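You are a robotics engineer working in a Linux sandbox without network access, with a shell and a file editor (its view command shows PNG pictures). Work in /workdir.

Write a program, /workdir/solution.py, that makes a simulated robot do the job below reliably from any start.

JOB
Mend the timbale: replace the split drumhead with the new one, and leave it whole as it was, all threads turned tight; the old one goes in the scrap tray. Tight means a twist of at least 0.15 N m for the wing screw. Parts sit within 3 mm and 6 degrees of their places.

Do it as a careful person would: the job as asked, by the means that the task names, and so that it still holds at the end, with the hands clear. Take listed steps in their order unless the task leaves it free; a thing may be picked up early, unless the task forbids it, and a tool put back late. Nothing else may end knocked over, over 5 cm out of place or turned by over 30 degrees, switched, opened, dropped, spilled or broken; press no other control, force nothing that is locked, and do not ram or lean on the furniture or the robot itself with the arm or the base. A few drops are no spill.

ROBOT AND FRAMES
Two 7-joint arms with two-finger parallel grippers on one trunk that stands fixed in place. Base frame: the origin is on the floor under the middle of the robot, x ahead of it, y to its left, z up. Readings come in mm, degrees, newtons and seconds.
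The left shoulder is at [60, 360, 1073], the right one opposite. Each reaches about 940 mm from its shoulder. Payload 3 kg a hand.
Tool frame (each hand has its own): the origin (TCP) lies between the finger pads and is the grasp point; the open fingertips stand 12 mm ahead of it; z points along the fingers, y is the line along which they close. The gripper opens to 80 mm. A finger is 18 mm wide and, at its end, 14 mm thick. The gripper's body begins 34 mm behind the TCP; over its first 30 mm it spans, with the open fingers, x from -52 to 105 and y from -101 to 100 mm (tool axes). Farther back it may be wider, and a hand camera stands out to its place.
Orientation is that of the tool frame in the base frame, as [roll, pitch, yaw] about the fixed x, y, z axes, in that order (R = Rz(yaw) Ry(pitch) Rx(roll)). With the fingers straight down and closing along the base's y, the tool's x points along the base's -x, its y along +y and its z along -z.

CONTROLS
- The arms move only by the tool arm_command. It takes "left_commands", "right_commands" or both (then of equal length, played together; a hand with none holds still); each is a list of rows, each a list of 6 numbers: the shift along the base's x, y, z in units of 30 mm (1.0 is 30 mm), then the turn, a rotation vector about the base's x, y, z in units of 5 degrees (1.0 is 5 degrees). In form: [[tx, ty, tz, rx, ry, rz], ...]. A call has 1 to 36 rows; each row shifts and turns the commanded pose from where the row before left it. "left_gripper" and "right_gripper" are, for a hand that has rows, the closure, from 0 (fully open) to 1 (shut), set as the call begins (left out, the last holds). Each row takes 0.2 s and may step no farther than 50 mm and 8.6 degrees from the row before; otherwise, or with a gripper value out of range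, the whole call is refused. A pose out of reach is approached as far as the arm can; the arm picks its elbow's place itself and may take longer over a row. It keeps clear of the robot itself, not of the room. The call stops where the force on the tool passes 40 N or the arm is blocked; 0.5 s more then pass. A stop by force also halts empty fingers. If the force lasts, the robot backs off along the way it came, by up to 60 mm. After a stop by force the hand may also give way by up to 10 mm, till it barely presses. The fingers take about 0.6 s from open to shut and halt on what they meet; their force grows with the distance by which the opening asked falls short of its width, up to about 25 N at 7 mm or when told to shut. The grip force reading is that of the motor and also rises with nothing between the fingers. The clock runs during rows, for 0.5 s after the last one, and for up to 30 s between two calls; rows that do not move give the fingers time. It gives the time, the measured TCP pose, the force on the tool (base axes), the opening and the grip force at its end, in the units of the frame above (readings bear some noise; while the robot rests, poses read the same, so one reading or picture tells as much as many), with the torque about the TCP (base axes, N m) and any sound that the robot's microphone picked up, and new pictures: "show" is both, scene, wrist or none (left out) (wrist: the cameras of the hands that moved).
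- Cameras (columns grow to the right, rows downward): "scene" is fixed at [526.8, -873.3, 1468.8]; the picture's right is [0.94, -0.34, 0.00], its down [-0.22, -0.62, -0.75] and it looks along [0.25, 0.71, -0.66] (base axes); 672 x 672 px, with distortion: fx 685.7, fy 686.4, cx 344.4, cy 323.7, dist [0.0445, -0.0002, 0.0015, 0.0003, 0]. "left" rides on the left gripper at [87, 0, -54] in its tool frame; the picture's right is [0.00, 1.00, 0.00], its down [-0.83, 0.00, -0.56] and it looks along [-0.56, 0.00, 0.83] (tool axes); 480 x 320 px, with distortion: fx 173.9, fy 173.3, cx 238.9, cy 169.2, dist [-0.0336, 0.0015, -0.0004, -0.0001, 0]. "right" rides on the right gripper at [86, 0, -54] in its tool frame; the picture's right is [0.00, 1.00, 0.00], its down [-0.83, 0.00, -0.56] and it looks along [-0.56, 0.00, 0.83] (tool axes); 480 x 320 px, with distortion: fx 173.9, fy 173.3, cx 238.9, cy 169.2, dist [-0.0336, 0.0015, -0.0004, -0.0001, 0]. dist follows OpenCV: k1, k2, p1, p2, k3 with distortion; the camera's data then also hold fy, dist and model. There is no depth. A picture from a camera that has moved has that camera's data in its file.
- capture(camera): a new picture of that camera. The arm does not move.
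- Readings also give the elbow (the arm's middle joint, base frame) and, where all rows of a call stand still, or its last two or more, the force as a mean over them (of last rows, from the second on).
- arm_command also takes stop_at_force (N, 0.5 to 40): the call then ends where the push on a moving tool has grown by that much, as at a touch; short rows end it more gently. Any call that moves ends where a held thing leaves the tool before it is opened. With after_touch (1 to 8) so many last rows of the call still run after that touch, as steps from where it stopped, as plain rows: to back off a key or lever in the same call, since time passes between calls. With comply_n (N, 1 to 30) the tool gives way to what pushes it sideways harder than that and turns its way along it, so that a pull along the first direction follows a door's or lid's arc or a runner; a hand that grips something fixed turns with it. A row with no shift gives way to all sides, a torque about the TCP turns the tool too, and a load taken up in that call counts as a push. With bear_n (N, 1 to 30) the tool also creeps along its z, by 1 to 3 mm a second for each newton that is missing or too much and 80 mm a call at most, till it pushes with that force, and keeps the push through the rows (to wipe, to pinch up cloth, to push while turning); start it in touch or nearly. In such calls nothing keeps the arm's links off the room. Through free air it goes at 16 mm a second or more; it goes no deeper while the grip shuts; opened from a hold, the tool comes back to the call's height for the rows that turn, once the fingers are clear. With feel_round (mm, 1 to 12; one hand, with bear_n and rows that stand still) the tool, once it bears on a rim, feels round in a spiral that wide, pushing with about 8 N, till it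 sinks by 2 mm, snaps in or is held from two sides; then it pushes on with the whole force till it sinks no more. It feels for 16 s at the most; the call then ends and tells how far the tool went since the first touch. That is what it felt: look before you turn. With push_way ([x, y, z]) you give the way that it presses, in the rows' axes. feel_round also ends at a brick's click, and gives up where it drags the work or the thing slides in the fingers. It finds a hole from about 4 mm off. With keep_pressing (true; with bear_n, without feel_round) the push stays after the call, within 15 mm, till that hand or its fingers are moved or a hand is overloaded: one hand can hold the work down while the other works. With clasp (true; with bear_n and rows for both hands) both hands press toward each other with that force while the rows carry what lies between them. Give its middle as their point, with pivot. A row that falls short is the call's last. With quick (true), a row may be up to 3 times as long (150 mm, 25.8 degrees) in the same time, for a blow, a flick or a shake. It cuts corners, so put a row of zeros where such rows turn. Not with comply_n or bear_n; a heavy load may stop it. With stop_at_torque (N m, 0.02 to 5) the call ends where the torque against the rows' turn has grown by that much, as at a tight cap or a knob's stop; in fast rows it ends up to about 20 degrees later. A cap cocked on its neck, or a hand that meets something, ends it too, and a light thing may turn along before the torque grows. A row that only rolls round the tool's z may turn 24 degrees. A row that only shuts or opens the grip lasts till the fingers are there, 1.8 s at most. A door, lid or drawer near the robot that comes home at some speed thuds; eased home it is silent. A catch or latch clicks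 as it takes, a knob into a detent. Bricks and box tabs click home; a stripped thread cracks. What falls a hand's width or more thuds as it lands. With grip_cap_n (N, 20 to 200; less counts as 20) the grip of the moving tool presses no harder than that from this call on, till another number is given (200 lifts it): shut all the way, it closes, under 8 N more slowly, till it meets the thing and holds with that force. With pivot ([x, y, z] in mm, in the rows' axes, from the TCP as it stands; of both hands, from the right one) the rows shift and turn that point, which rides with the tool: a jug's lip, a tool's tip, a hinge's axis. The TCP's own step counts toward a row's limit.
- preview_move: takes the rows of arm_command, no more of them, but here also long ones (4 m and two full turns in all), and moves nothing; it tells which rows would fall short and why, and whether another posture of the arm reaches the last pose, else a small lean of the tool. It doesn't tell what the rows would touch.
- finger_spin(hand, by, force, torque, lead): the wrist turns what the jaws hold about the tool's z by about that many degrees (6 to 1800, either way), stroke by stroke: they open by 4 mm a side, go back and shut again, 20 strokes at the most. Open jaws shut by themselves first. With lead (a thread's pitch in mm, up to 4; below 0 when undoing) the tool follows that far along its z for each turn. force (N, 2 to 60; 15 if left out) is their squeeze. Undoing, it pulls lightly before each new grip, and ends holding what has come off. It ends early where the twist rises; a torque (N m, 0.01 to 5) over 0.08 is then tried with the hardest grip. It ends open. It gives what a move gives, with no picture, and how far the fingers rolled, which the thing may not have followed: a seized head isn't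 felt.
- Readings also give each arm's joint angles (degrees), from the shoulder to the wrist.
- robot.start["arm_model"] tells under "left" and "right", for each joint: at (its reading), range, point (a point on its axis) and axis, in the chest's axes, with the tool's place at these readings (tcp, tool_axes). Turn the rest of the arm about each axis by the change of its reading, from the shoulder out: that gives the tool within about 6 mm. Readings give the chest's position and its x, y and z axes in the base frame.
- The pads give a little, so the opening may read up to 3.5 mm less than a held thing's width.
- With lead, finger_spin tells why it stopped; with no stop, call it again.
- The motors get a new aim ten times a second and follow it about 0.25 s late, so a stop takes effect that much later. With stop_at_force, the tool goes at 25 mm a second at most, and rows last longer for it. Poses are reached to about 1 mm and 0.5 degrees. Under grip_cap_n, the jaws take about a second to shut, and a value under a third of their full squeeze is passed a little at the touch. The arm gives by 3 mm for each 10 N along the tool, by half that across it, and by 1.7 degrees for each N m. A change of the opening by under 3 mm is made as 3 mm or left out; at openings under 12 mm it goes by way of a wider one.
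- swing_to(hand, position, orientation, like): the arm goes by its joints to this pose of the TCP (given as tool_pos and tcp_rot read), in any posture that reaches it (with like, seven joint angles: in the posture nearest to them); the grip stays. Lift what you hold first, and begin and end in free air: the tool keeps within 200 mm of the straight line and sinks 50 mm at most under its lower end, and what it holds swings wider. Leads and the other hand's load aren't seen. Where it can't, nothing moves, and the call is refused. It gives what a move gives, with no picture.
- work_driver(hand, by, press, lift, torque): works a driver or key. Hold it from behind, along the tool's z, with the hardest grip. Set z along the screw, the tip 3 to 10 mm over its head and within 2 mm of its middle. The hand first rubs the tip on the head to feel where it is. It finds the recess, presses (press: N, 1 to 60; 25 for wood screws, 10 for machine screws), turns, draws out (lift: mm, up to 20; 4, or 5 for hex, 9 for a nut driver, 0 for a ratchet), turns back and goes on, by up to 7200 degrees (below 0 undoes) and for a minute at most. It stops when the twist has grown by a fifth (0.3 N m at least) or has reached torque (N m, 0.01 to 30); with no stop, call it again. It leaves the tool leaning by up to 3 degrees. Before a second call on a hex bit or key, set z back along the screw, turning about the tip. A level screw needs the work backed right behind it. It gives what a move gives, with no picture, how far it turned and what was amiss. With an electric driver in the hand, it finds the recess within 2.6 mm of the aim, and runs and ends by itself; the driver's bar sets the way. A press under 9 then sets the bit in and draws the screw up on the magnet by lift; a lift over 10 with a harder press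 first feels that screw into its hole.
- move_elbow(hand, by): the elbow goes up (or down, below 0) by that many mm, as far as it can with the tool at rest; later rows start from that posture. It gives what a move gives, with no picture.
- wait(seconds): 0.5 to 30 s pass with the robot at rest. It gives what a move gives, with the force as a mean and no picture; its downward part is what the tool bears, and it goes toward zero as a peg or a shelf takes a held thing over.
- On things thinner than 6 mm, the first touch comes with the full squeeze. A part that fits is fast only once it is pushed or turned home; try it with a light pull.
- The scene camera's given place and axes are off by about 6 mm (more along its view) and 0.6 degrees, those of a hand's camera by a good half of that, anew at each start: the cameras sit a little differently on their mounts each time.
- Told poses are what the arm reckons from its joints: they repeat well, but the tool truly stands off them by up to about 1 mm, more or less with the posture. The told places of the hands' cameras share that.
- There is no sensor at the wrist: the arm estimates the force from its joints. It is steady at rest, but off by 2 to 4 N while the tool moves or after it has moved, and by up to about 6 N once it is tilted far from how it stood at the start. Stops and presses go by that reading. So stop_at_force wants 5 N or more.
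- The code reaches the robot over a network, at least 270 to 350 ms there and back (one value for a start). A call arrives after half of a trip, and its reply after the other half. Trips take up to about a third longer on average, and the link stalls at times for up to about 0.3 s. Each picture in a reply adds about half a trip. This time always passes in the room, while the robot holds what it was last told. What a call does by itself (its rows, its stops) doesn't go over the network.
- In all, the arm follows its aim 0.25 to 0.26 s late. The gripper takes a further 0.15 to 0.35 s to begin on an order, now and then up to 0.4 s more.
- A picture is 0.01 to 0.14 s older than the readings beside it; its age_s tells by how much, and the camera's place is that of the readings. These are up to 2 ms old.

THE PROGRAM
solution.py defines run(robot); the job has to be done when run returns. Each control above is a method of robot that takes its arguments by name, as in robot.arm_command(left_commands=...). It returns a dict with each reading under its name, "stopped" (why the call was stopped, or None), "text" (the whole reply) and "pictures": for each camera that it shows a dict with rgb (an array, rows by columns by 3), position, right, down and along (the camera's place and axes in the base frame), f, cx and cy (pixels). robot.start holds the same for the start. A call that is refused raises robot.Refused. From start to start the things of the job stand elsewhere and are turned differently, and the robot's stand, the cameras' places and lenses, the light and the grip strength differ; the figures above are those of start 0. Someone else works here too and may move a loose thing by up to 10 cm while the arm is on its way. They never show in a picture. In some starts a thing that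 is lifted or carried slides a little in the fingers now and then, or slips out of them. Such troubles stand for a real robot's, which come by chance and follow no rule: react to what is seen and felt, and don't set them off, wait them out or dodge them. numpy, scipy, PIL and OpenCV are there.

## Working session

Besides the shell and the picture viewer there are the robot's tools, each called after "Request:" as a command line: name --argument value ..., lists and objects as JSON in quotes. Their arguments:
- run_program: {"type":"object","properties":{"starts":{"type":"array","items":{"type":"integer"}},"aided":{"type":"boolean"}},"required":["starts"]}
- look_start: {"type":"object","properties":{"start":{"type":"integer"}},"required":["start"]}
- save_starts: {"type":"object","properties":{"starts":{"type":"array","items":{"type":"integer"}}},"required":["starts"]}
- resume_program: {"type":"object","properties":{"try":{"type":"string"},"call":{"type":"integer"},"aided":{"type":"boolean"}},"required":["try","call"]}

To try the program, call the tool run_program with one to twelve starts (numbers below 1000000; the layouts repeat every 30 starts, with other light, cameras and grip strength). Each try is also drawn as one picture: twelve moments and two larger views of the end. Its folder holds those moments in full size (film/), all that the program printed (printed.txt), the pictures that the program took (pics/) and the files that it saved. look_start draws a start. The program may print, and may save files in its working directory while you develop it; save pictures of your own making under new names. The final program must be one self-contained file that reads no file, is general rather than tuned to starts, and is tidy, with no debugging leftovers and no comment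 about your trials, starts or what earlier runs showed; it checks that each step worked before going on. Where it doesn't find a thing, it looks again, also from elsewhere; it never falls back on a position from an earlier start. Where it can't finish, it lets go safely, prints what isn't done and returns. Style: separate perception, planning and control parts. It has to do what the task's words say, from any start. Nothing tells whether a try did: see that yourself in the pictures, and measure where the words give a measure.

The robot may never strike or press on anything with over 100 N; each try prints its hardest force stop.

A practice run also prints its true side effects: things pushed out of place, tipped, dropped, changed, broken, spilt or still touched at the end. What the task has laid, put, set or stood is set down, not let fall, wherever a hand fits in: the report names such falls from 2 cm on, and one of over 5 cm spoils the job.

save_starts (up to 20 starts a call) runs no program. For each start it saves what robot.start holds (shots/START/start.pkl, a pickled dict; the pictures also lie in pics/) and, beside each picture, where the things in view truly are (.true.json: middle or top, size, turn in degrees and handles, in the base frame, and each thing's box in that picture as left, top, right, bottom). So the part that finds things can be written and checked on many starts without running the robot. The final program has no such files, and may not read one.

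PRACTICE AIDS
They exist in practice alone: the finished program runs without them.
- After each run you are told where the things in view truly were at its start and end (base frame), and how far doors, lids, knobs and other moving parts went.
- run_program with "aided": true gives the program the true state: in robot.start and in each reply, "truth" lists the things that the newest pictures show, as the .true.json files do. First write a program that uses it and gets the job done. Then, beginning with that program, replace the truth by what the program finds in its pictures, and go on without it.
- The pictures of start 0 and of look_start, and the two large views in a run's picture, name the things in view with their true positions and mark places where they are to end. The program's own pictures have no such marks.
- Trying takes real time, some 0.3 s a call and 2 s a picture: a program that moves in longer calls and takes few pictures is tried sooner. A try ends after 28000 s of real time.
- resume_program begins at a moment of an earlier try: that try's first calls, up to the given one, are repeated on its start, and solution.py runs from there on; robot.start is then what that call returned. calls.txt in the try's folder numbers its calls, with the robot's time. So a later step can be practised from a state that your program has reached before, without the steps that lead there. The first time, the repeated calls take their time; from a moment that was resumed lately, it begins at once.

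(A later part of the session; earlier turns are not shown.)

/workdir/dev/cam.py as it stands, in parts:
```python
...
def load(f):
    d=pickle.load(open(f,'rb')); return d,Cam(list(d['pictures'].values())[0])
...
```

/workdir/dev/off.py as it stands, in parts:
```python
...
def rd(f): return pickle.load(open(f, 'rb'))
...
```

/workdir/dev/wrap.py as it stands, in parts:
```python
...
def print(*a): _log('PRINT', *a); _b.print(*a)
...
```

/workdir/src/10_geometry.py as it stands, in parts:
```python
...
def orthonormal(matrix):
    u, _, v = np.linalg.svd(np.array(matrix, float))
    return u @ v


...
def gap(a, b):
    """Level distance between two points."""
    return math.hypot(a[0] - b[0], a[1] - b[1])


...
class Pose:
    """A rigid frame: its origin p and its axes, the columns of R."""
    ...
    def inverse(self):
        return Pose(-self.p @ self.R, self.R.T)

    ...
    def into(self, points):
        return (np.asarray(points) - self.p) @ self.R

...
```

```bash
cd /workdir; cat > dev/lg.sh <<'E'
#!/bin/bash
# usage: lg.sh run from to [pattern]
awk -v a=$2 -v b=$3 '$1>=a && $1<=b' /workdir/runs/$1/log.txt | grep -E "${4:-SEE|RES|TROUBLE|REFUSED| ! |PRINT}" | grep -v ' pic ' | sed -E 's/ cpu [0-9.]+//; s/ +/ /g; s/\[ /[/g; s/\. /.0 /g; s/([0-9]\.[0-9]{2})[0-9]+/\1/g; s/[a-z_]+>([a-z_]+>[a-z_]+>[a-z_]+ )/\1/; s/[a-z_]+>([a-z_]+>[a-z_]+>[a-z_]+ )/\1/; s/[a-z_]+>([a-z_]+>[a-z_]+>[a-z_]+ )/\1/; s/, /,/g' | cut -c1-${W:-170}
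E
chmod +x dev/lg.sh; for s in 0 1; do echo == $s; dev/lg.sh 019_start$s 220 440; done
```

```text
== 0
 223 630.9 SEE locate_tray [820.8 -456.2 770.8] yaw 0.3 tilt 0.0 err [0.8 -1.2 -0.2] dyaw 0.3 | true [820.0 -455.0 771.] tilt 0
 225 634.3 SEE locate_head [709.9 -128.5 830.2] yaw 0.2 tilt 0.1 err [-1.1 0.5 0.6] dyaw 0.0 | true [711.0 -129.0 829.6] tilt 0
 230 642.9 SEE locate_head [710.2 -129.6 829.2] yaw 0.2 tilt 0.1 err [-0.8 -0.6 -0.4] dyaw 0.0 | true [711.0 -129.0 829.6] tilt 0
 235 650.9 TROUBLE the fingers do not hold a drumhead by its ring scrap_old_head>pick_head>_trouble
 244 669.5 SEE locate_tray [820.9 -456.5 770.8] yaw 0.3 tilt 0.0 err [0.9 -1.5 -0.2] dyaw 0.3 | true [820.0 -455.0 771.] tilt 0
 246 672.9 SEE locate_head [710.3 -123.5 834.9] yaw 0.2 tilt 3.7 err [-0.7 -0.5 0.2] dyaw 0.0 | true [711.0 -123.0 834.6] tilt 4
 251 681.5 SEE locate_head [710.4 -124.3 834.1] yaw 0.2 tilt 4.0 err [-0.6 -1.3 -0.6] dyaw 0.0 | true [711.0 -123.0 834.6] tilt 4
 274 722.1 SEE locate_head [825.0 -450.0 753.4] yaw 0.0 tilt 0.1 err [-1.0 1.0 0.8] dyaw 0.0 | true [826.0 -451.0 752.6] tilt 0
 282 740.3 SEE locate_shell [711.6 -125.5 838.8] yaw -0.0 tilt 0.0 err [0.6 0.5 -0.2] dyaw -0.0 | true [711.0 -126.0 839.] tilt 0
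 284 746.6 SEE locate_head [825.1 191.0 779.5] yaw 0.0 tilt 1.1 err [0.1 1.0 0.9] dyaw 0.0 | true [825.0 190.0 778.6] tilt 0
 289 755.8 SEE locate_head [825.4 190.1 778.1] yaw -0.0 tilt 0.1 err [0.4 0.1 -0.5] dyaw 0.0 | true [825.0 190.0 778.6] tilt 0
 307 793.7 SEE locate_head [710.4 -125.6 829.6] yaw -0.0 tilt 0.3 err [-0.6 0.4 -0.1] dyaw 0.0 | true [711.0 -126.0 829.6] tilt 0
 313 802.9 SEE locate_shell [711.6 -125.6 838.8] yaw 0.0 tilt 0.0 err [0.6 0.4 -0.2] dyaw 0.0 | true [711.0 -126.0 839.] tilt 0
 319 816.7 SEE locate_shell [711.6 -125.5 838.8] yaw 0.0 tilt 0.0 err [0.6 0.5 -0.2] dyaw 0.0 | true [711.0 -126.0 839.] tilt 0
 325 830.5 SEE locate_hoop [650.8 155.4 778.4] yaw 0.1 tilt 0.3 err [0.8 0.4 -0.9] dyaw 0.1 | true [650.0 155.0 779.3] tilt 0
 342 869.6 SEE locate_hoop [711.3 -125.3 831.2] yaw -0.1 tilt 0.4 err [1.3 0.7 -1.1] dyaw -0.1 | true [710.0 -126.0 832.3] tilt 0
 350 887.7 SEE locate_wing [773.3 -58.4 877.0 ] yaw 155.0 tilt 2.2 err [-6.7 -2.4 -4.0 ] dyaw 2.0 | true [780.0 -56.0 881.] tilt 14
 372 956.8 TROUBLE the fingers do not hold a wing screw start_screws>start_screw>is_free>_grip>_trouble
 382 983.6 SEE locate_wing None 
 388 997.3 SEE locate_hoop [717.6 -114.9 822.4] yaw 5.2 tilt 2.4 err [2.6 -3.9 -9.9] dyaw -3.8 | true [715.0 -111.0 832.3] tilt 0
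 394 1011.5 SEE locate_wing None 
 400 1025.4 SEE locate_hoop [715.4 -110.7 814.6] yaw 5.8 tilt 1.8 err [0.4 0.3 -17.7] dyaw -3.2 | true [715.0 -111.0 832.3] tilt 0
 400 1025.4 TROUBLE a wing screw cannot be made out start_screws>start_screw>reach_wing>_trouble
 407 1040.9 SEE locate_wing None 
 413 1054.9 SEE locate_hoop [715.5 -110.8 814.4] yaw 14.0 tilt 1.3 err [0.5 0.2 -17.9] dyaw 5.0 | true [715.0 -111.0 832.3] tilt 0
 419 1068.8 SEE locate_wing [758.7 -23.7 862.2] yaw 19.6 tilt 0.3 err [-12.3 6.3 -15.8] dyaw -4.4 | true [771.0 -30.0 878.] tilt 44
 421 1073.9 ! reach_wing>__init__>advance r [759.2,-23.7,865.5] [179.5,-0.1,19.2] o 36.0 F [-1.1,1.0,2.3] Tz -0.1 q [8 61 31 60 -30 66 -162] stopped in row 7 (right hand)
 421 1073.9 TROUBLE the right hand met something in its way start_screws>start_screw>reach_wing>__init__>advance>_check_arrival>_trouble
 429 1091.7 SEE locate_wing [758.5 -23.2 863.8] yaw 18.3 tilt 0.4 err [-13.5 6.8 -14.2] dyaw -4.7 | true [772.0 -30.0 878.] tilt 44
 431 1097.1 ! reach_wing>__init__>advance r [758.4,-22.6,865.7] [179.7,-0.3,18.3] o 36.0 F [-0.7,1.0,2.8] Tz -0.07 q [8 61 30 60 -29 65 -161] stopped in row 6 (right hand
 431 1097.1 TROUBLE the right hand met something in its way start_screws>start_screw>reach_wing>__init__>advance>_check_arrival>_trouble
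 439 1115.0 SEE locate_wing [758.6 -23.4 863.6] yaw 17.0 tilt 0.3 err [-14.4 6.6 -14.4] dyaw -6.0 | true [773.0 -30.0 878.] tilt 44
== 1
 223 616.3 SEE locate_tray [820.1 -407.7 771.5] yaw 0.3 tilt 0.0 err [0.1 -2.7 0.5] dyaw 0.3 | true [820.0 -405.0 771.] tilt 0
 225 619.5 SEE locate_head [708.9 -80.9 830.9] yaw 0.8 tilt 0.5 err [-1.1 -0.9 1.2] dyaw 0.0 | true [710.0 -80.0 829.6] tilt 0
 230 627.9 SEE locate_head [709.4 -81.9 830.1] yaw 0.8 tilt 0.3 err [-0.6 -1.9 0.5] dyaw 0.0 | true [710.0 -80.0 829.6] tilt 0
 253 667.2 SEE locate_head [824.2 -405.0 755.5] yaw -0.0 tilt 0.3 err [-0.8 -1.0 2.9] dyaw 0.0 | true [825.0 -404.0 752.6] tilt 0
 261 684.5 SEE locate_shell [709.8 -80.6 839.5] yaw 0.8 tilt 0.0 err [0.8 0.4 0.5] dyaw 0.8 | true [709.0 -81.0 839.] tilt 0
 263 690.7 SEE locate_head [823.3 238.9 779.3] yaw -0.0 tilt 1.1 err [-1.7 -1.1 0.7] dyaw 0.0 | true [825.0 240.0 778.6] tilt 0
 268 699.4 SEE locate_head [824.3 238.9 779.1] yaw 0.0 tilt 0.5 err [-0.7 -1.1 0.4] dyaw 0.0 | true [825.0 240.0 778.6] tilt 0
 286 737.1 SEE locate_head [707.3 -82.1 830.3] yaw 0.8 tilt 0.3 err [-1.7 -1.1 0.7] dyaw 0.0 | true [709.0 -81.0 829.6] tilt 0
 292 746.9 SEE locate_shell [709.7 -80.5 839.5] yaw 0.6 tilt 0.0 err [0.7 0.5 0.5] dyaw 0.6 | true [709.0 -81.0 839.] tilt 0
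 298 760.4 SEE locate_shell [709.6 -80.4 839.5] yaw 0.8 tilt 0.0 err [0.6 0.6 0.5] dyaw 0.8 | true [709.0 -81.0 839.] tilt 0
 304 773.9 SEE locate_hoop [649.2 203.5 777.2] yaw 0.7 tilt 1.0 err [0.2 1.5 -2.1] dyaw 0.7 | true [649.0 202.0 779.3] tilt 0
 321 811.5 SEE locate_hoop [710.0 -80.6 831.2] yaw 1.1 tilt 0.6 err [0.0 0.4 -1.1] dyaw 0.1 | true [710.0 -81.0 832.3] tilt 0
 329 828.9 SEE locate_wing None 
 335 842.4 SEE locate_hoop [710.1 -81.6 832.3] yaw 1.0 tilt 0.2 err [0.1 -0.6 0.0 ] dyaw 0.0 | true [710.0 -81.0 832.3] tilt 0
 341 856.1 SEE locate_wing None 
 347 869.4 SEE locate_hoop [710.2 -81.6 832.6] yaw 1.1 tilt 0.2 err [0.2 -0.6 0.3] dyaw 0.1 | true [710.0 -81.0 832.3] tilt 0
 347 869.4 TROUBLE a wing screw cannot be made out start_screws>start_screw>reach_wing>_trouble
 354 885.2 SEE locate_wing None 
 360 898.4 SEE locate_hoop [710.0 -81.5 832.5] yaw 1.0 tilt 0.4 err [0.0 -0.5 0.2] dyaw 0.0 | true [710.0 -81.0 832.3] tilt 0
 366 912.2 SEE locate_wing None 
 372 925.5 SEE locate_hoop [710.2 -81.4 832.4] yaw 1.1 tilt 0.2 err [0.2 -0.4 0.1] dyaw 0.1 | true [710.0 -81.0 832.3] tilt 0
 372 925.5 TROUBLE a wing screw cannot be made out start_screws>start_screw>reach_wing>_trouble
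 379 940.7 SEE locate_wing None 
 385 954.0 SEE locate_hoop [710.1 -81.5 832.5] yaw 1.1 tilt 0.2 err [0.1 -0.5 0.2] dyaw 0.1 | true [710.0 -81.0 832.3] tilt 0
 391 967.8 SEE locate_wing None 
 397 981.0 SEE locate_hoop [710.3 -81.6 832.3] yaw 1.0 tilt 0.1 err [0.3 -0.6 -0.0 ] dyaw 0.0 | true [710.0 -81.0 832.3] tilt 0
 397 981.0 TROUBLE a wing screw cannot be made out start_screws>start_screw>reach_wing>_trouble
 404 995.8 SEE locate_wing None 
 410 1009.2 SEE locate_hoop [710.1 -81.4 832.3] yaw 1.0 tilt 0.1 err [0.1 -0.4 -0.0 ] dyaw 0.0 | true [710.0 -81.0 832.3] tilt 0
 416 1023.3 SEE locate_wing None 
 422 1036.7 SEE locate_hoop [710.4 -81.5 832.5] yaw 1.0 tilt 0.3 err [0.4 -0.5 0.2] dyaw 0.0 | true [710.0 -81.0 832.3] tilt 0
 422 1036.7 TROUBLE a wing screw cannot be made out start_screws>start_screw>reach_wing>_trouble
 429 1052.2 SEE locate_wing None 
 435 1065.7 SEE locate_hoop [710.5 -81.5 832.3] yaw 1.0 tilt 0.2 err [0.5 -0.5 -0.0 ] dyaw -0.0 | true [710.0 -81.0 832.3] tilt 0
```

```bash
cd /workdir; cat > dev/wings.py <<'E'
import pickle,glob,sys,numpy as np
for run in sys.argv[3:]:
    print('==',run); last=None
    for f in sorted(glob.glob(f'/workdir/runs/{run}/v*.pkl')):
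        d=pickle.load(open(f,'rb'))
        if not float(sys.argv[1])<=d['time']<=float(sys.argv[2]): continue
        W=[t for t in d.get('truth',[]) if t['name']=='wing screw']; H=[t for t in d.get('truth',[]) if t['name']=='drum hoop']
        if len(W)<4 or not H: continue
        c=np.array(H[0]['centre']); W.sort(key=lambda t:(np.degrees(np.arctan2(t['centre'][1]-c[1],t['centre'][0]-c[0])))%360)
        s=f"H{[int(x) for x in c]} y{H[0]['yaw']:.0f} t{H[0]['tilt']} "+' '.join(f"[{t['centre'][0]-c[0]:.0f},{t['centre'][1]-c[1]:.0f} top{t['foot_top_z'][1]:.0f} y{t['yaw']:.0f} t{t['tilt']}]" for t in W)
        key=[(t['tilt'],t['foot_top_z'][1]) for t in W]
        if key!=last: print(f[-8:-4],d['time'],d.get('where','').split('>')[0],s)
        last=key
E
python3 dev/wings.py 560 1000 019_start0 019_start1 019_start3 019_start5 019_start21 | cut -c1-210
```

```text
== 019_start0Traceback (most recent call last):
  File "/workdir/dev/wings.py", line 6, in <module>
    if not float(sys.argv[1])<=d['time']<=float(sys.argv[2]): continue
                               ~^^^^^^^^
KeyError: 'time'
```

```bash
cd /workdir; python3 - <<'E'
import pickle
d=pickle.load(open('/workdir/runs/019_start0/v010.pkl','rb')); print(list(d), d.get('taken'))
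E
python3 - <<'E'
p='/workdir/dev/wings.py'; s=open(p).read()
s=s.replace("    print('==',run); last=None\n","    print('==',run); last=None\n    T={int(l.split()[4]):int(l.split()[0]) for l in open(f'/workdir/runs/{run}/log.txt') if ' . pic ' in l}\n")
s=s.replace("        d=pickle.load(open(f,'rb'))\n","        d=pickle.load(open(f,'rb')); d['time']=T.get(int(f[-7:-4]),0)\n")
open(p,'w').write(s)
E
python3 dev/wings.py 195 385 019_start0 019_start1 019_start3 019_start5 019_start21 | cut -c1-210
```

```text
['stopped', 'taken', 'truth', 'pictures', 'where'] 
== 019_start0
v020 196 park_hoop H[711, -129, 843] y-90 t0 [69,70 top877 y157 t0] [-71,69 top877 y160 t0] [-70,-71 top877 y152 t0] [70,-69 top877 y-35 t0]
v024 215 park_hoop H[650, 155, 790] y-90 t0 [68,71 top825 y157 t5] [-70,68 top819 y160 t0] [-69,-71 top819 y152 t0] [69,-69 top825 y-35 t5]
v052 338 refit_hoop H[710, -126, 843] y-90 t0 [70,70 top881 y153 t14] [-70,70 top877 y160 t0] [-69,-70 top877 y152 t0] [71,-69 top877 y-35 t0]
v058 378 start_screws H[715, -111, 843] y-81 t0 [56,81 top878 y24 t44] [-79,59 top877 y168 t0] [-59,-80 top877 y160 t0] [80,-59 top877 y-26 t0]
== 019_start1
v020 196 park_hoop H[710, -81, 843] y-90 t0 [69,70 top878 y126 t41] [-71,70 top877 y163 t0] [-70,-70 top877 y153 t0] [70,-69 top877 y150 t0]
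v024 215 park_hoop H[649, 202, 790] y-90 t0 [70,70 top825 y122 t41] [-71,69 top819 y163 t0] [-70,-71 top819 y153 t0] [70,-70 top824 y149 t0]
v038 286 seat_new_head H[649, 202, 790] y-90 t0 [70,70 top825 y115 t42] [-71,69 top819 y163 t0] [-70,-71 top819 y153 t0] [70,-70 top824 y149 t0]
v048 317 refit_hoop H[710, -81, 843] y-89 t0 [69,70 top878 y116 t42] [-71,70 top877 y172 t0] [-70,-73 top881 y152 t11] [70,-69 top877 y151 t0]
== 019_start3
v022 209 park_hoop H[710, -29, 843] y-89 t0 [69,70 top877 y-160 t0] [-71,68 top877 y-164 t0] [-69,-71 top877 y156 t0] [71,-70 top877 y151 t0]
v026 228 park_hoop H[650, 255, 790] y-91 t0 [71,69 top824 y-161 t0] [-68,70 top819 y-165 t0] [-70,-70 top819 y156 t0] [70,-70 top824 y151 t0]
v054 351 refit_hoop H[711, -21, 843] y-90 t0 [69,70 top877 y-160 t0] [-71,69 top877 y-164 t0] [-70,-71 top877 y156 t0] [71,-70 top877 y151 t43]
== 019_start5
v020 202 park_hoop H[710, 20, 843] y-90 t0 [69,70 top877 y-159 t0] [-71,70 top877 y-162 t0] [-70,-70 top877 y162 t0] [70,-70 top877 y157 t0]
v024 221 park_hoop H[653, 304, 790] y-89 t0 [68,72 top825 y-158 t6] [-70,68 top819 y-161 t0] [-69,-72 top819 y162 t0] [70,-68 top826 y158 t7]
v034 261 scrap_old_head H[653, 304, 790] y-89 t0 [68,72 top825 y-158 t6] [-70,68 top819 y-161 t0] [-69,-72 top819 y162 t0] [70,-68 top826 y158 t8]
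v052 344 refit_hoop H[710, 24, 843] y-90 t0 [70,70 top877 y-158 t0] [-71,69 top881 y-163 t12] [-70,-68 top881 y162 t5] [69,-70 top877 y158 t0]
v058 385 start_screws H[711, 25, 843] y-90 t0 [70,70 top873 y25 t0] [-71,69 top876 y-169 t42] [-71,-68 top881 y162 t7] [69,-70 top877 y158 t0]
== 019_start21
v020 202 park_hoop H[711, -30, 843] y-89 t0 [69,71 top877 y-161 t0] [-71,70 top877 y-165 t0] [-69,-70 top877 y158 t0] [70,-69 top877 y153 t0]
v024 221 park_hoop H[651, 255, 790] y-90 t0 [70,72 top825 y-162 t4] [-70,69 top819 y-166 t0] [-70,-71 top819 y157 t0] [70,-71 top824 y151 t0]
v058 369 refit_hoop H[711, -26, 843] y-89 t0 [70,70 top874 y-171 t42] [-70,70 top877 y-166 t0] [-69,-70 top877 y158 t0] [70,-69 top881 y151 t7]
```

```bash
cd /workdir; cat > dev/heads.py <<'E'
import pickle,glob,sys,numpy as np
exec(open('/workdir/dev/off.py').read())
for run in sys.argv[1:]:
    print('==',run); L=open(f'/workdir/runs/{run}/log.txt').read().split('\n')
    for i,l in enumerate(L):
        if ' . pic ' in l and 'pick_head>look' in l:
            n=int(l.split()[4]); d=rd(f'/workdir/runs/{run}/v{n:03d}.pkl'); h=list(d['pictures'])[0]; p=d['pictures'][h]
            cam=Pose(p['position'],orthonormal(np.transpose([p[k] for k in ('right','down','along')])))
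            mount=Pose([86.5,0,-54],orthonormal(np.transpose([[0,1,0],[-.8268,0,-.5625],[-.5625,0,.8268]])))
            tool=cam@mount.inverse()
            T=min([t for t in d['truth'] if 'drumhead' in t['name']],key=lambda t:gap(t['centre'],tool.p))
            nxt=[x for x in L[i+1:i+3] if 'jaws' in x]
            print(l.split()[0],h,T['name'][:3],'intool',tool.into(T['centre']).round(1),'c',T['centre'],'t',T['tilt'],'-> o',nxt[0].split(' o ')[1].split()[0] if nxt else '')
E
python3 dev/heads.py 019_start{0,1,3,5,9,21}; W=200 dev/lg.sh 019_start9 255 275 '.'| grep -v SEE | head -12
```

```text
== 019_start0
230 right spl intool [ -1.   -3.8 103.3] c [711.0, -129.0, 835.0] t 0 -> o 
234 right spl intool [ -0.2 -16.6  85.5] c [711.0, -128.0, 840.0] t 3 -> o 10.0
251 right spl intool [ -0.3  -9.9 105.6] c [711.0, -123.0, 840.0] t 4 -> o 
255 right spl intool [ -0.7 -22.3  88.6] c [711.0, -119.0, 843.0] t 7 -> o 6.0
289 left new intool [  0.2 -22.1  92. ] c [825.0, 190.0, 784.0] t 0 -> o 
293 left new intool [ 0.2 15.7 91.9] c [825.0, 186.0, 792.0] t 5 -> o 6.4
== 019_start1
230 right spl intool [ -0.7  -5.  105.3] c [710.0, -80.0, 835.0] t 0 -> o 
234 right spl intool [ -0.4 -17.1  87.5] c [709.0, -79.0, 840.0] t 3 -> o 6.0
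268 left new intool [ -2.  -23.8  87.3] c [825.0, 240.0, 784.0] t 0 -> o 
272 left new intool [-1.2 16.7 88.6] c [826.0, 237.0, 792.0] t 5 -> o 6.2
== 019_start3
243 right spl intool [ -0.5  -3.8 103.3] c [710.0, -28.0, 835.0] t 0 -> o 
247 right spl intool [ -0.3 -15.9  86. ] c [710.0, -26.0, 839.0] t 3 -> o 9.9
264 right spl intool [ -0.3  -3.2 103.8] c [712.0, -20.0, 841.0] t 5 -> o 
268 right spl intool [ -1.8 -22.9  91.3] c [712.0, -12.0, 844.0] t 7 -> o 6.1
302 left new intool [ -2.4 -20.6  92.2] c [825.0, 290.0, 784.0] t 0 -> o 
306 left new intool [-2.7 16.  90.8] c [825.0, 288.0, 791.0] t 5 -> o 6.1
== 019_start5
236 right spl intool [ -3.1  -5.3 102.3] c [710.0, 20.0, 835.0] t 0 -> o 
240 right spl intool [ -1.5 -17.5  85.4] c [709.0, 22.0, 840.0] t 3 -> o 9.9
257 right spl intool [ -2.1 -10.9 103.4] c [710.0, 26.0, 840.0] t 4 -> o 
261 right spl intool [ -1.2 -24.   89.1] c [710.0, 32.0, 844.0] t 7 -> o 5.7
295 left new intool [ -0.2 -22.5  91. ] c [825.0, 340.0, 784.0] t 0 -> o 
299 left new intool [ 0.1 16.4 92. ] c [825.0, 336.0, 792.0] t 5 -> o 6.0
== 019_start9
232 right spl intool [ -0.5  -4.7 103.8] c [709.0, 71.0, 835.0] t 0 -> o 
236 right spl intool [  0.9 -16.5  85. ] c [709.0, 71.0, 840.0] t 3 -> o 9.7
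253 right spl intool [ -0.4  -9.4 105.3] c [709.0, 76.0, 840.0] t 4 -> o 
257 right spl intool [  0.2 -23.   89.7] c [709.0, 82.0, 844.0] t 7 -> o 5.9
== 019_start21
236 right spl intool [ -1.9  -4.9 103.2] c [711.0, -30.0, 835.0] t 0 -> o 
240 right spl intool [ -0.7 -17.   85.5] c [711.0, -29.0, 840.0] t 3 -> o 9.9
257 right spl intool [ -0.4  -9.4 104.7] c [711.0, -24.0, 840.0] t 4 -> o 
261 right spl intool [ -1.1 -24.5  90.2] c [711.0, -18.0, 844.0] t 8 -> o 5.8
295 left new intool [ -1.1 -25.2  88.8] c [825.0, 290.0, 784.0] t 0 -> o 
299 left new intool [ 0.  23.  97.8] c [826.0, 283.0, 784.0] t 0 -> o 0.0
320 left new intool [ -1.4 -24.6  88.4] c [826.0, 283.0, 784.0] t 0 -> o 
324 left new intool [-1.1 16.1 90.1] c [826.0, 280.0, 791.0] t 5 -> o 6.0
 255 649.5 .0 scrap_old_head>pick_head>advance r [706.9,-2.4,881.2] [105.1,0.0,177.8] o 79.9 F [-1.2,-2.3,2.5] Tz -0.18 q [-13 56 40 92 68 45 -43] 
 256 651.0 .0 scrap_old_head>pick_head>advance r [706.0,0.2,889.8] [104.6,0.2,177.9] o 79.9 F [-0.2,-0.9,1.3] Tz -0.11 q [-13 55 40 92 68 45 -43] 
 258 653.1 .0 scrap_old_head>pick_head>jaws r [705.6,0.7,890.0] [104.4,0.1,178.0] o 5.9 F [0.1,0.0,2.5] Tz -0.13 q [-13 55 40 92 68 46 -43] 
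 259 655.2 .0 pick_head>carry>advance r [705.7,4.6,920.2] [104.4,0.1,178.0] o 5.7 F [-1.8,0.0,0.3] Tz -0.4 q [-14 52 41 93 68 46 -41] 
 260 656.6 .0 pick_head>carry>advance r [705.4,4.6,953.2] [105.0,0.2,177.9] o 5.7 F [-0.9,0.9,1.8] Tz -0.15 q [-14 48 42 95 68 46 -38] 
 261 660.6 .0 bring_head>carry>advance r [767.8,-308.8,954.3] [119.8,0.0,135.0] o 5.7 F [-0.7,0.8,0.8] Tz -0.21 q [-30 32 34 107 86 26 -36] 
 262 662.9 .0 bring_head>carry>advance r [767.7,-308.6,862.1] [120.2,-0.2,134.5] o 5.7 F [-2.2,2.1,0.5] Tz -0.26 q [-28 43 33 103 92 24 -49] 
 263 664.7 .0 lay_head_in_tray>bring_head>advance r [768.1,-309.1,843.7] [119.9,-0.2,135.1] o 5.7 F [-1.0,0.6,2.2] Tz -0.19 q [-28 46 32 102 93 24 -52] 
 264 666.1 .0 scrap_old_head>lay_head_in_tray>jaws r [768.1,-309.1,843.6] [120.0,-0.1,135.1] o 24.8 F [-0.8,0.7,1.5] Tz -0.2 q [-28 46 32 102 93 24 -52] 
 265 667.2 .0 scrap_old_head>lay_head_in_tray>move r [768.8,-307.8,841.4] [120.0,-0.2,135.1] o 24.8 F [-1.1,-0.3,1.1] Tz -0.15 q [-28 46 32 102 93 24 -52] 
 266 668.6 .0 scrap_old_head>lay_head_in_tray>jaws r [768.5,-307.9,841.5] [120.0,-0.2,135.1] o 49.7 F [-0.9,-0.3,1.5] Tz -0.1 q [-28 46 32 102 93 24 -52] 
 267 669.6 .0 scrap_old_head>lay_head_in_tray>move r [770.6,-305.6,841.2] [119.8,0.5,134.6] o 49.7 F [-0.6,0.2,-0.1] Tz -0.11 q [-28 46 33 101 95 24 -54] 
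```

```bash
cd /workdir; W=190 dev/lg.sh 019_start5 236 262 'lay_head|bring|SEE|TROU' ; W=190 dev/lg.sh 019_start3 290 325 'seat_head|bring|SEE|TROU'
```

```text
 236 643.1 SEE locate_head [708.0 20.1 829.5] yaw 0.3 tilt 0.2 err [-2.0 0.1 -0.1] dyaw 0.0 | true [710.0 20.0 829.6] tilt 0
 241 650.7 TROUBLE the fingers do not hold a drumhead by its ring scrap_old_head>pick_head>_trouble
 250 669.0 SEE locate_tray [820.4 -306.0 771.4] yaw -0.1 tilt 0.0 err [0.4 -1.0 0.4] dyaw -0.1 | true [820.0 -305.0 771.] tilt 0
 252 672.3 SEE locate_head [708.4 26.8 835.4] yaw 0.3 tilt 3.7 err [-1.6 0.8 0.8] dyaw 0.0 | true [710.0 26.0 834.6] tilt 4
 257 681.1 SEE locate_head [708.3 25.9 834.7] yaw 0.2 tilt 4.0 err [-1.7 -0.1 0.1] dyaw 0.0 | true [710.0 26.0 834.6] tilt 4
 295 743.2 SEE locate_shell [709.9 -20.5 839.4] yaw 0.2 tilt 0.0 err [-1.1 0.5 0.4] dyaw 0.2 | true [711.0 -21.0 839.] tilt 0
 297 749.2 SEE locate_head [823.1 291.0 780.6] yaw 0.0 tilt 0.9 err [-1.9 1.0 2.0 ] dyaw 0.0 | true [825.0 290.0 778.6] tilt 0
 302 757.9 SEE locate_head [823.4 290.8 779.2] yaw 0.0 tilt 0.4 err [-1.6 0.8 0.5] dyaw 0.0 | true [825.0 290.0 778.6] tilt 0
 310 774.9 .0 bring_head>carry>advance l [738.6,56.6,954.2] [-104.0,0.2,159.9] o 6.1 F [-0.2,0.9,-1.9] Tz 0.12 q [-9 60 30 66 49 81 -28] 
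 311 776.9 .0 bring_head>carry>advance l [738.9,57.0,888.7] [-104.1,-0.2,159.4] o 6.1 F [-1.9,0.7,-1.4] Tz 0.38 q [-7 68 28 61 48 81 -30] 
 312 778.8 .0 seat_head>bring_head>advance l [738.4,56.3,870.1] [-104.1,-0.2,159.8] o 6.1 F [-1.2,2.1,-0.1] Tz 0.26 q [-7 70 28 60 48 81 -32] 
 313 780.5 .0 seat_new_head>seat_head>advance l [741.4,63.6,870.5] [-103.8,0.2,159.4] o 6.1 F [-1.5,0.6,-0.3] Tz 0.08 q [-7 70 28 58 47 82 -32] 
 314 782.1 .0 seat_new_head>seat_head>jaws l [741.1,63.7,870.4] [-103.8,0.2,159.5] o 79.8 F [-1.9,0.6,-0.5] Tz 0.08 q [-7 70 28 58 47 82 -32] 
 315 783.7 .0 seat_new_head>seat_head>move l [747.0,78.5,868.8] [-104.3,0.2,159.6] o 79.8 F [-1.6,0.2,0.4] Tz 0.18 q [-7 71 28 56 46 83 -31] 
 316 785.8 .0 seat_new_head>seat_head>move l [751.0,91.7,930.0] [-104.0,-0.2,159.6] o 79.8 F [-0.1,0.8,-2.1] Tz 0.07 q [-10 65 28 60 47 85 -28] 
 320 794.6 SEE locate_head [708.8 -21.8 831.1] yaw 0.2 tilt 0.1 err [-2.2 1.2 1.4] dyaw 0.0 | true [711.0 -23.0 829.6] tilt 0
```

```bash
cd /workdir && wc -l src/*.py dev/*.py && cat src/00_head.py src/05_parts.py src/10_geometry.py
```

```text
    14 src/00_head.py
    39 src/05_parts.py
    92 src/10_geometry.py
    60 src/20_view.py
   138 src/22_fit.py
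    47 src/24_camera.py
   198 src/26_find.py
   133 src/30_planning.py
   283 src/40_control.py
   190 src/50_job.py
    30 dev/cam.py
    34 dev/e1.py
    37 dev/e10.py
    15 dev/e11.py
    41 dev/e12.py
    42 dev/e13.py
    33 dev/e2.py
    24 dev/e3.py
    35 dev/e4.py
    34 dev/e5.py
    49 dev/e6.py
    37 dev/e7.py
    64 dev/e8.py
    30 dev/e9.py
    13 dev/heads.py
    21 dev/k2.py
    21 dev/k3.py
    36 dev/kin.py
   149 dev/lib.py
    43 dev/mock.py
    37 dev/off.py
    17 dev/p1.py
    15 dev/p10.py
    11 dev/p11.py
     9 dev/p12.py
    25 dev/p13.py
    24 dev/p14.py
    11 dev/p15.py
    18 dev/p16.py
     6 dev/p2.py
    31 dev/p3.py
    35 dev/p4.py
     9 dev/p5.py
    32 dev/p6.py
     5 dev/p7.py
    42 dev/p8.py
    33 dev/p9.py
    11 dev/t1.py
     9 dev/tt.py
    17 dev/view.py
    14 dev/wings.py
    63 dev/wrap.py
  2456 total
"""Replace a timbale's split drumhead with a two-armed robot.

Lengths are in mm, angles in degrees, and poses in the robot's base frame unless stated otherwise.
The file has five parts: geometry, perception, planning, control, and the job itself.
"""
import contextlib
import itertools
import math

import cv2
import numpy as np
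from scipy import ndimage, signal
from scipy.spatial.transform import Rotation


# The parts. A head's or hoop's frame lies in the middle of its foot, the shell's in the middle of its rim,
# a wing's in the middle of its top edge, and the tray's and rack's in the middle of their tops.
HEAD_RADIUS, RING_HEIGHT = 84.0, 7.0
FILM_RADIUS, FILM_HEIGHT = 77.3, 10.7
HOOP_PROFILE = [(87.2, 0.0), (87.6, 6.0), (84.2, 20.0)]     # radius, height
HOOP_WALL, HOOP_BORE, HOOP_HEIGHT = 81.0, 80.5, 21.0
HOOP_FLAT = 9.0                                             # a flat of the wall lies this far round from mid-side
EAR_RADIUS, EAR_HEIGHT = 8.2, 7.5
SHELL_RADIUS, SHELL_HEIGHT = 76.2, 90.0
LUG_RADIUS, LUG_MOUTH, LUG_DEPTH = 6.6, 3.7, 36.0
HEAD_DEPTH, HOOP_DEPTH = 9.0, 7.0                           # how far their feet sit under the shell's rim
SCREW_PLACES = 70.0 * np.array([(1, 1, 0), (-1, 1, 0), (-1, -1, 0), (1, -1, 0)])
WING_OVER_HOOP, THREAD_HALF_TURNS = 39.6, 13
WING_CORNERS = np.array([(end * x, face * y, z) for end in (-1, 1) for face in (-1, 1) for x, y, z in (
    (13.5, 1.75, 0.0), (13.5, 2.95, -1.2), (14.7, 1.75, -1.2), (14.7, 1.75, -10.5), (13.5, 2.95, -10.5),
    (4.5, 2.35, -16.5))])
TRAY_WIDTH, TRAY_HEIGHT, TRAY_DEPTH = 200.0, 22.0, 18.0
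RACK_HEIGHT, RACK_HOLES = 30.0, np.array([-75.0, -25.0, 25.0, 75.0])

# The gripper, in the tool's frame, with y counted from a pad's face.
FINGERTIP, WIDE_OPEN = 12.0, 80.0
FINGER_SECTION = [(-1, 13), (16, 13), (-1, -12), (50, -34), (20, -40)]
PAD_OUTLINE = np.array([(7.3, 2, 11.6), (7.3, 10, 11.6), (7.3, 10, -3), (-11.7, 10, -3), (-11.7, 2, -3)])


# The arms; places are given for the left one.
SHOULDER = np.array([60.0, 360.0, 1073.0])
ARM_REACH, WRIST_ABOVE, WRIST_BEHIND = 700.0, 207.0, 88.0   # shoulder to wrist; from an upright tool to the wrist
ROLL_MIDDLE = -45.0                                         # the middle of the last joint's range
SIDEWAYS_POSTURE = [-13, 58, 20, 85, 68, 60, -40]
HOME = np.array([450.0, 420.0, 1050.0])
LOOKOUTS = np.array([(560, 270, 1080), (620, 280, 945), (700, 430, 990), (680, 190, 1010)], float)
BENCH_LEVEL, TRAVEL_HEIGHT = 820.0, 1020.0

# The work.
CROSSWISE, UNDO, DRIVE = (0, 2, 1, 3), 1, -1
SCOOP_DEPTH, HELD_DEPTH = 8.0, 3.5                          # a head's edge behind the fingertips
TIGHT_TWIST = 0.22                                          # N m, with a margin over the 0.15 asked for

# ======================================================================================== geometry

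UP = np.array([0.0, 0.0, 1.0])


def turn(vector):
    """Rotation matrix of a rotation vector given in degrees."""
    return Rotation.from_rotvec(np.radians(vector)).as_matrix()


def turn_vector(matrix):
    return np.degrees(Rotation.from_matrix(matrix).as_rotvec())


def orthonormal(matrix):
    u, _, v = np.linalg.svd(np.array(matrix, float))
    return u @ v


def heading(angle):
    """Level unit vector at an angle from the x axis."""
    return np.array([math.cos(math.radians(angle)), math.sin(math.radians(angle)), 0.0])


def bearing(vector):
    return math.degrees(math.atan2(vector[1], vector[0]))


def wrap(angle, period=360.0, middle=0.0):
    """The angle's equivalent within half a period of the middle."""
    return (angle - middle + period / 2) % period - period / 2 + middle


def gap(a, b):
    """Level distance between two points."""
    return math.hypot(a[0] - b[0], a[1] - b[1])


def at_height(point, z):
    return np.array([point[0], point[1], z], float)


def unit(vectors):
    return vectors / np.maximum(np.linalg.norm(vectors, axis=-1, keepdims=True), 1e-9)


class Pose:
    """A rigid frame: its origin p and its axes, the columns of R."""

    def __init__(self, p, R=np.eye(3)):
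        self.p, self.R = np.array(p, float), np.array(R, float)

    @classmethod
    def level(cls, p, yaw=0.0):
        return cls(p, turn(yaw * UP))

    @classmethod
    def mean(cls, poses):
        return cls(np.mean([pose.p for pose in poses], 0), orthonormal(np.mean([pose.R for pose in poses], 0)))

    def __matmul__(self, other):
        return Pose(self.out(other.p), self.R @ other.R)

    def __add__(self, shift):
        return Pose(self.p + shift, self.R)

    def __sub__(self, shift):
        return Pose(self.p - shift, self.R)

    def inverse(self):
        return Pose(-self.p @ self.R, self.R.T)

    def out(self, points):
        """Points of this frame in the outer frame."""
        return np.asarray(points) @ self.R.T + self.p

    def into(self, points):
        return (np.asarray(points) - self.p) @ self.R

    def nudged(self, step):
        """Shifted by step[:3] and turned by step[3:], both along its own axes."""
        return self @ Pose(step[:3], turn(step[3:]))

    @property
    def yaw(self):
        return bearing(self.R[:, 0])

    @property
    def tilt(self):
        return math.degrees(math.acos(min(1.0, abs(self.R[2, 2]))))
```

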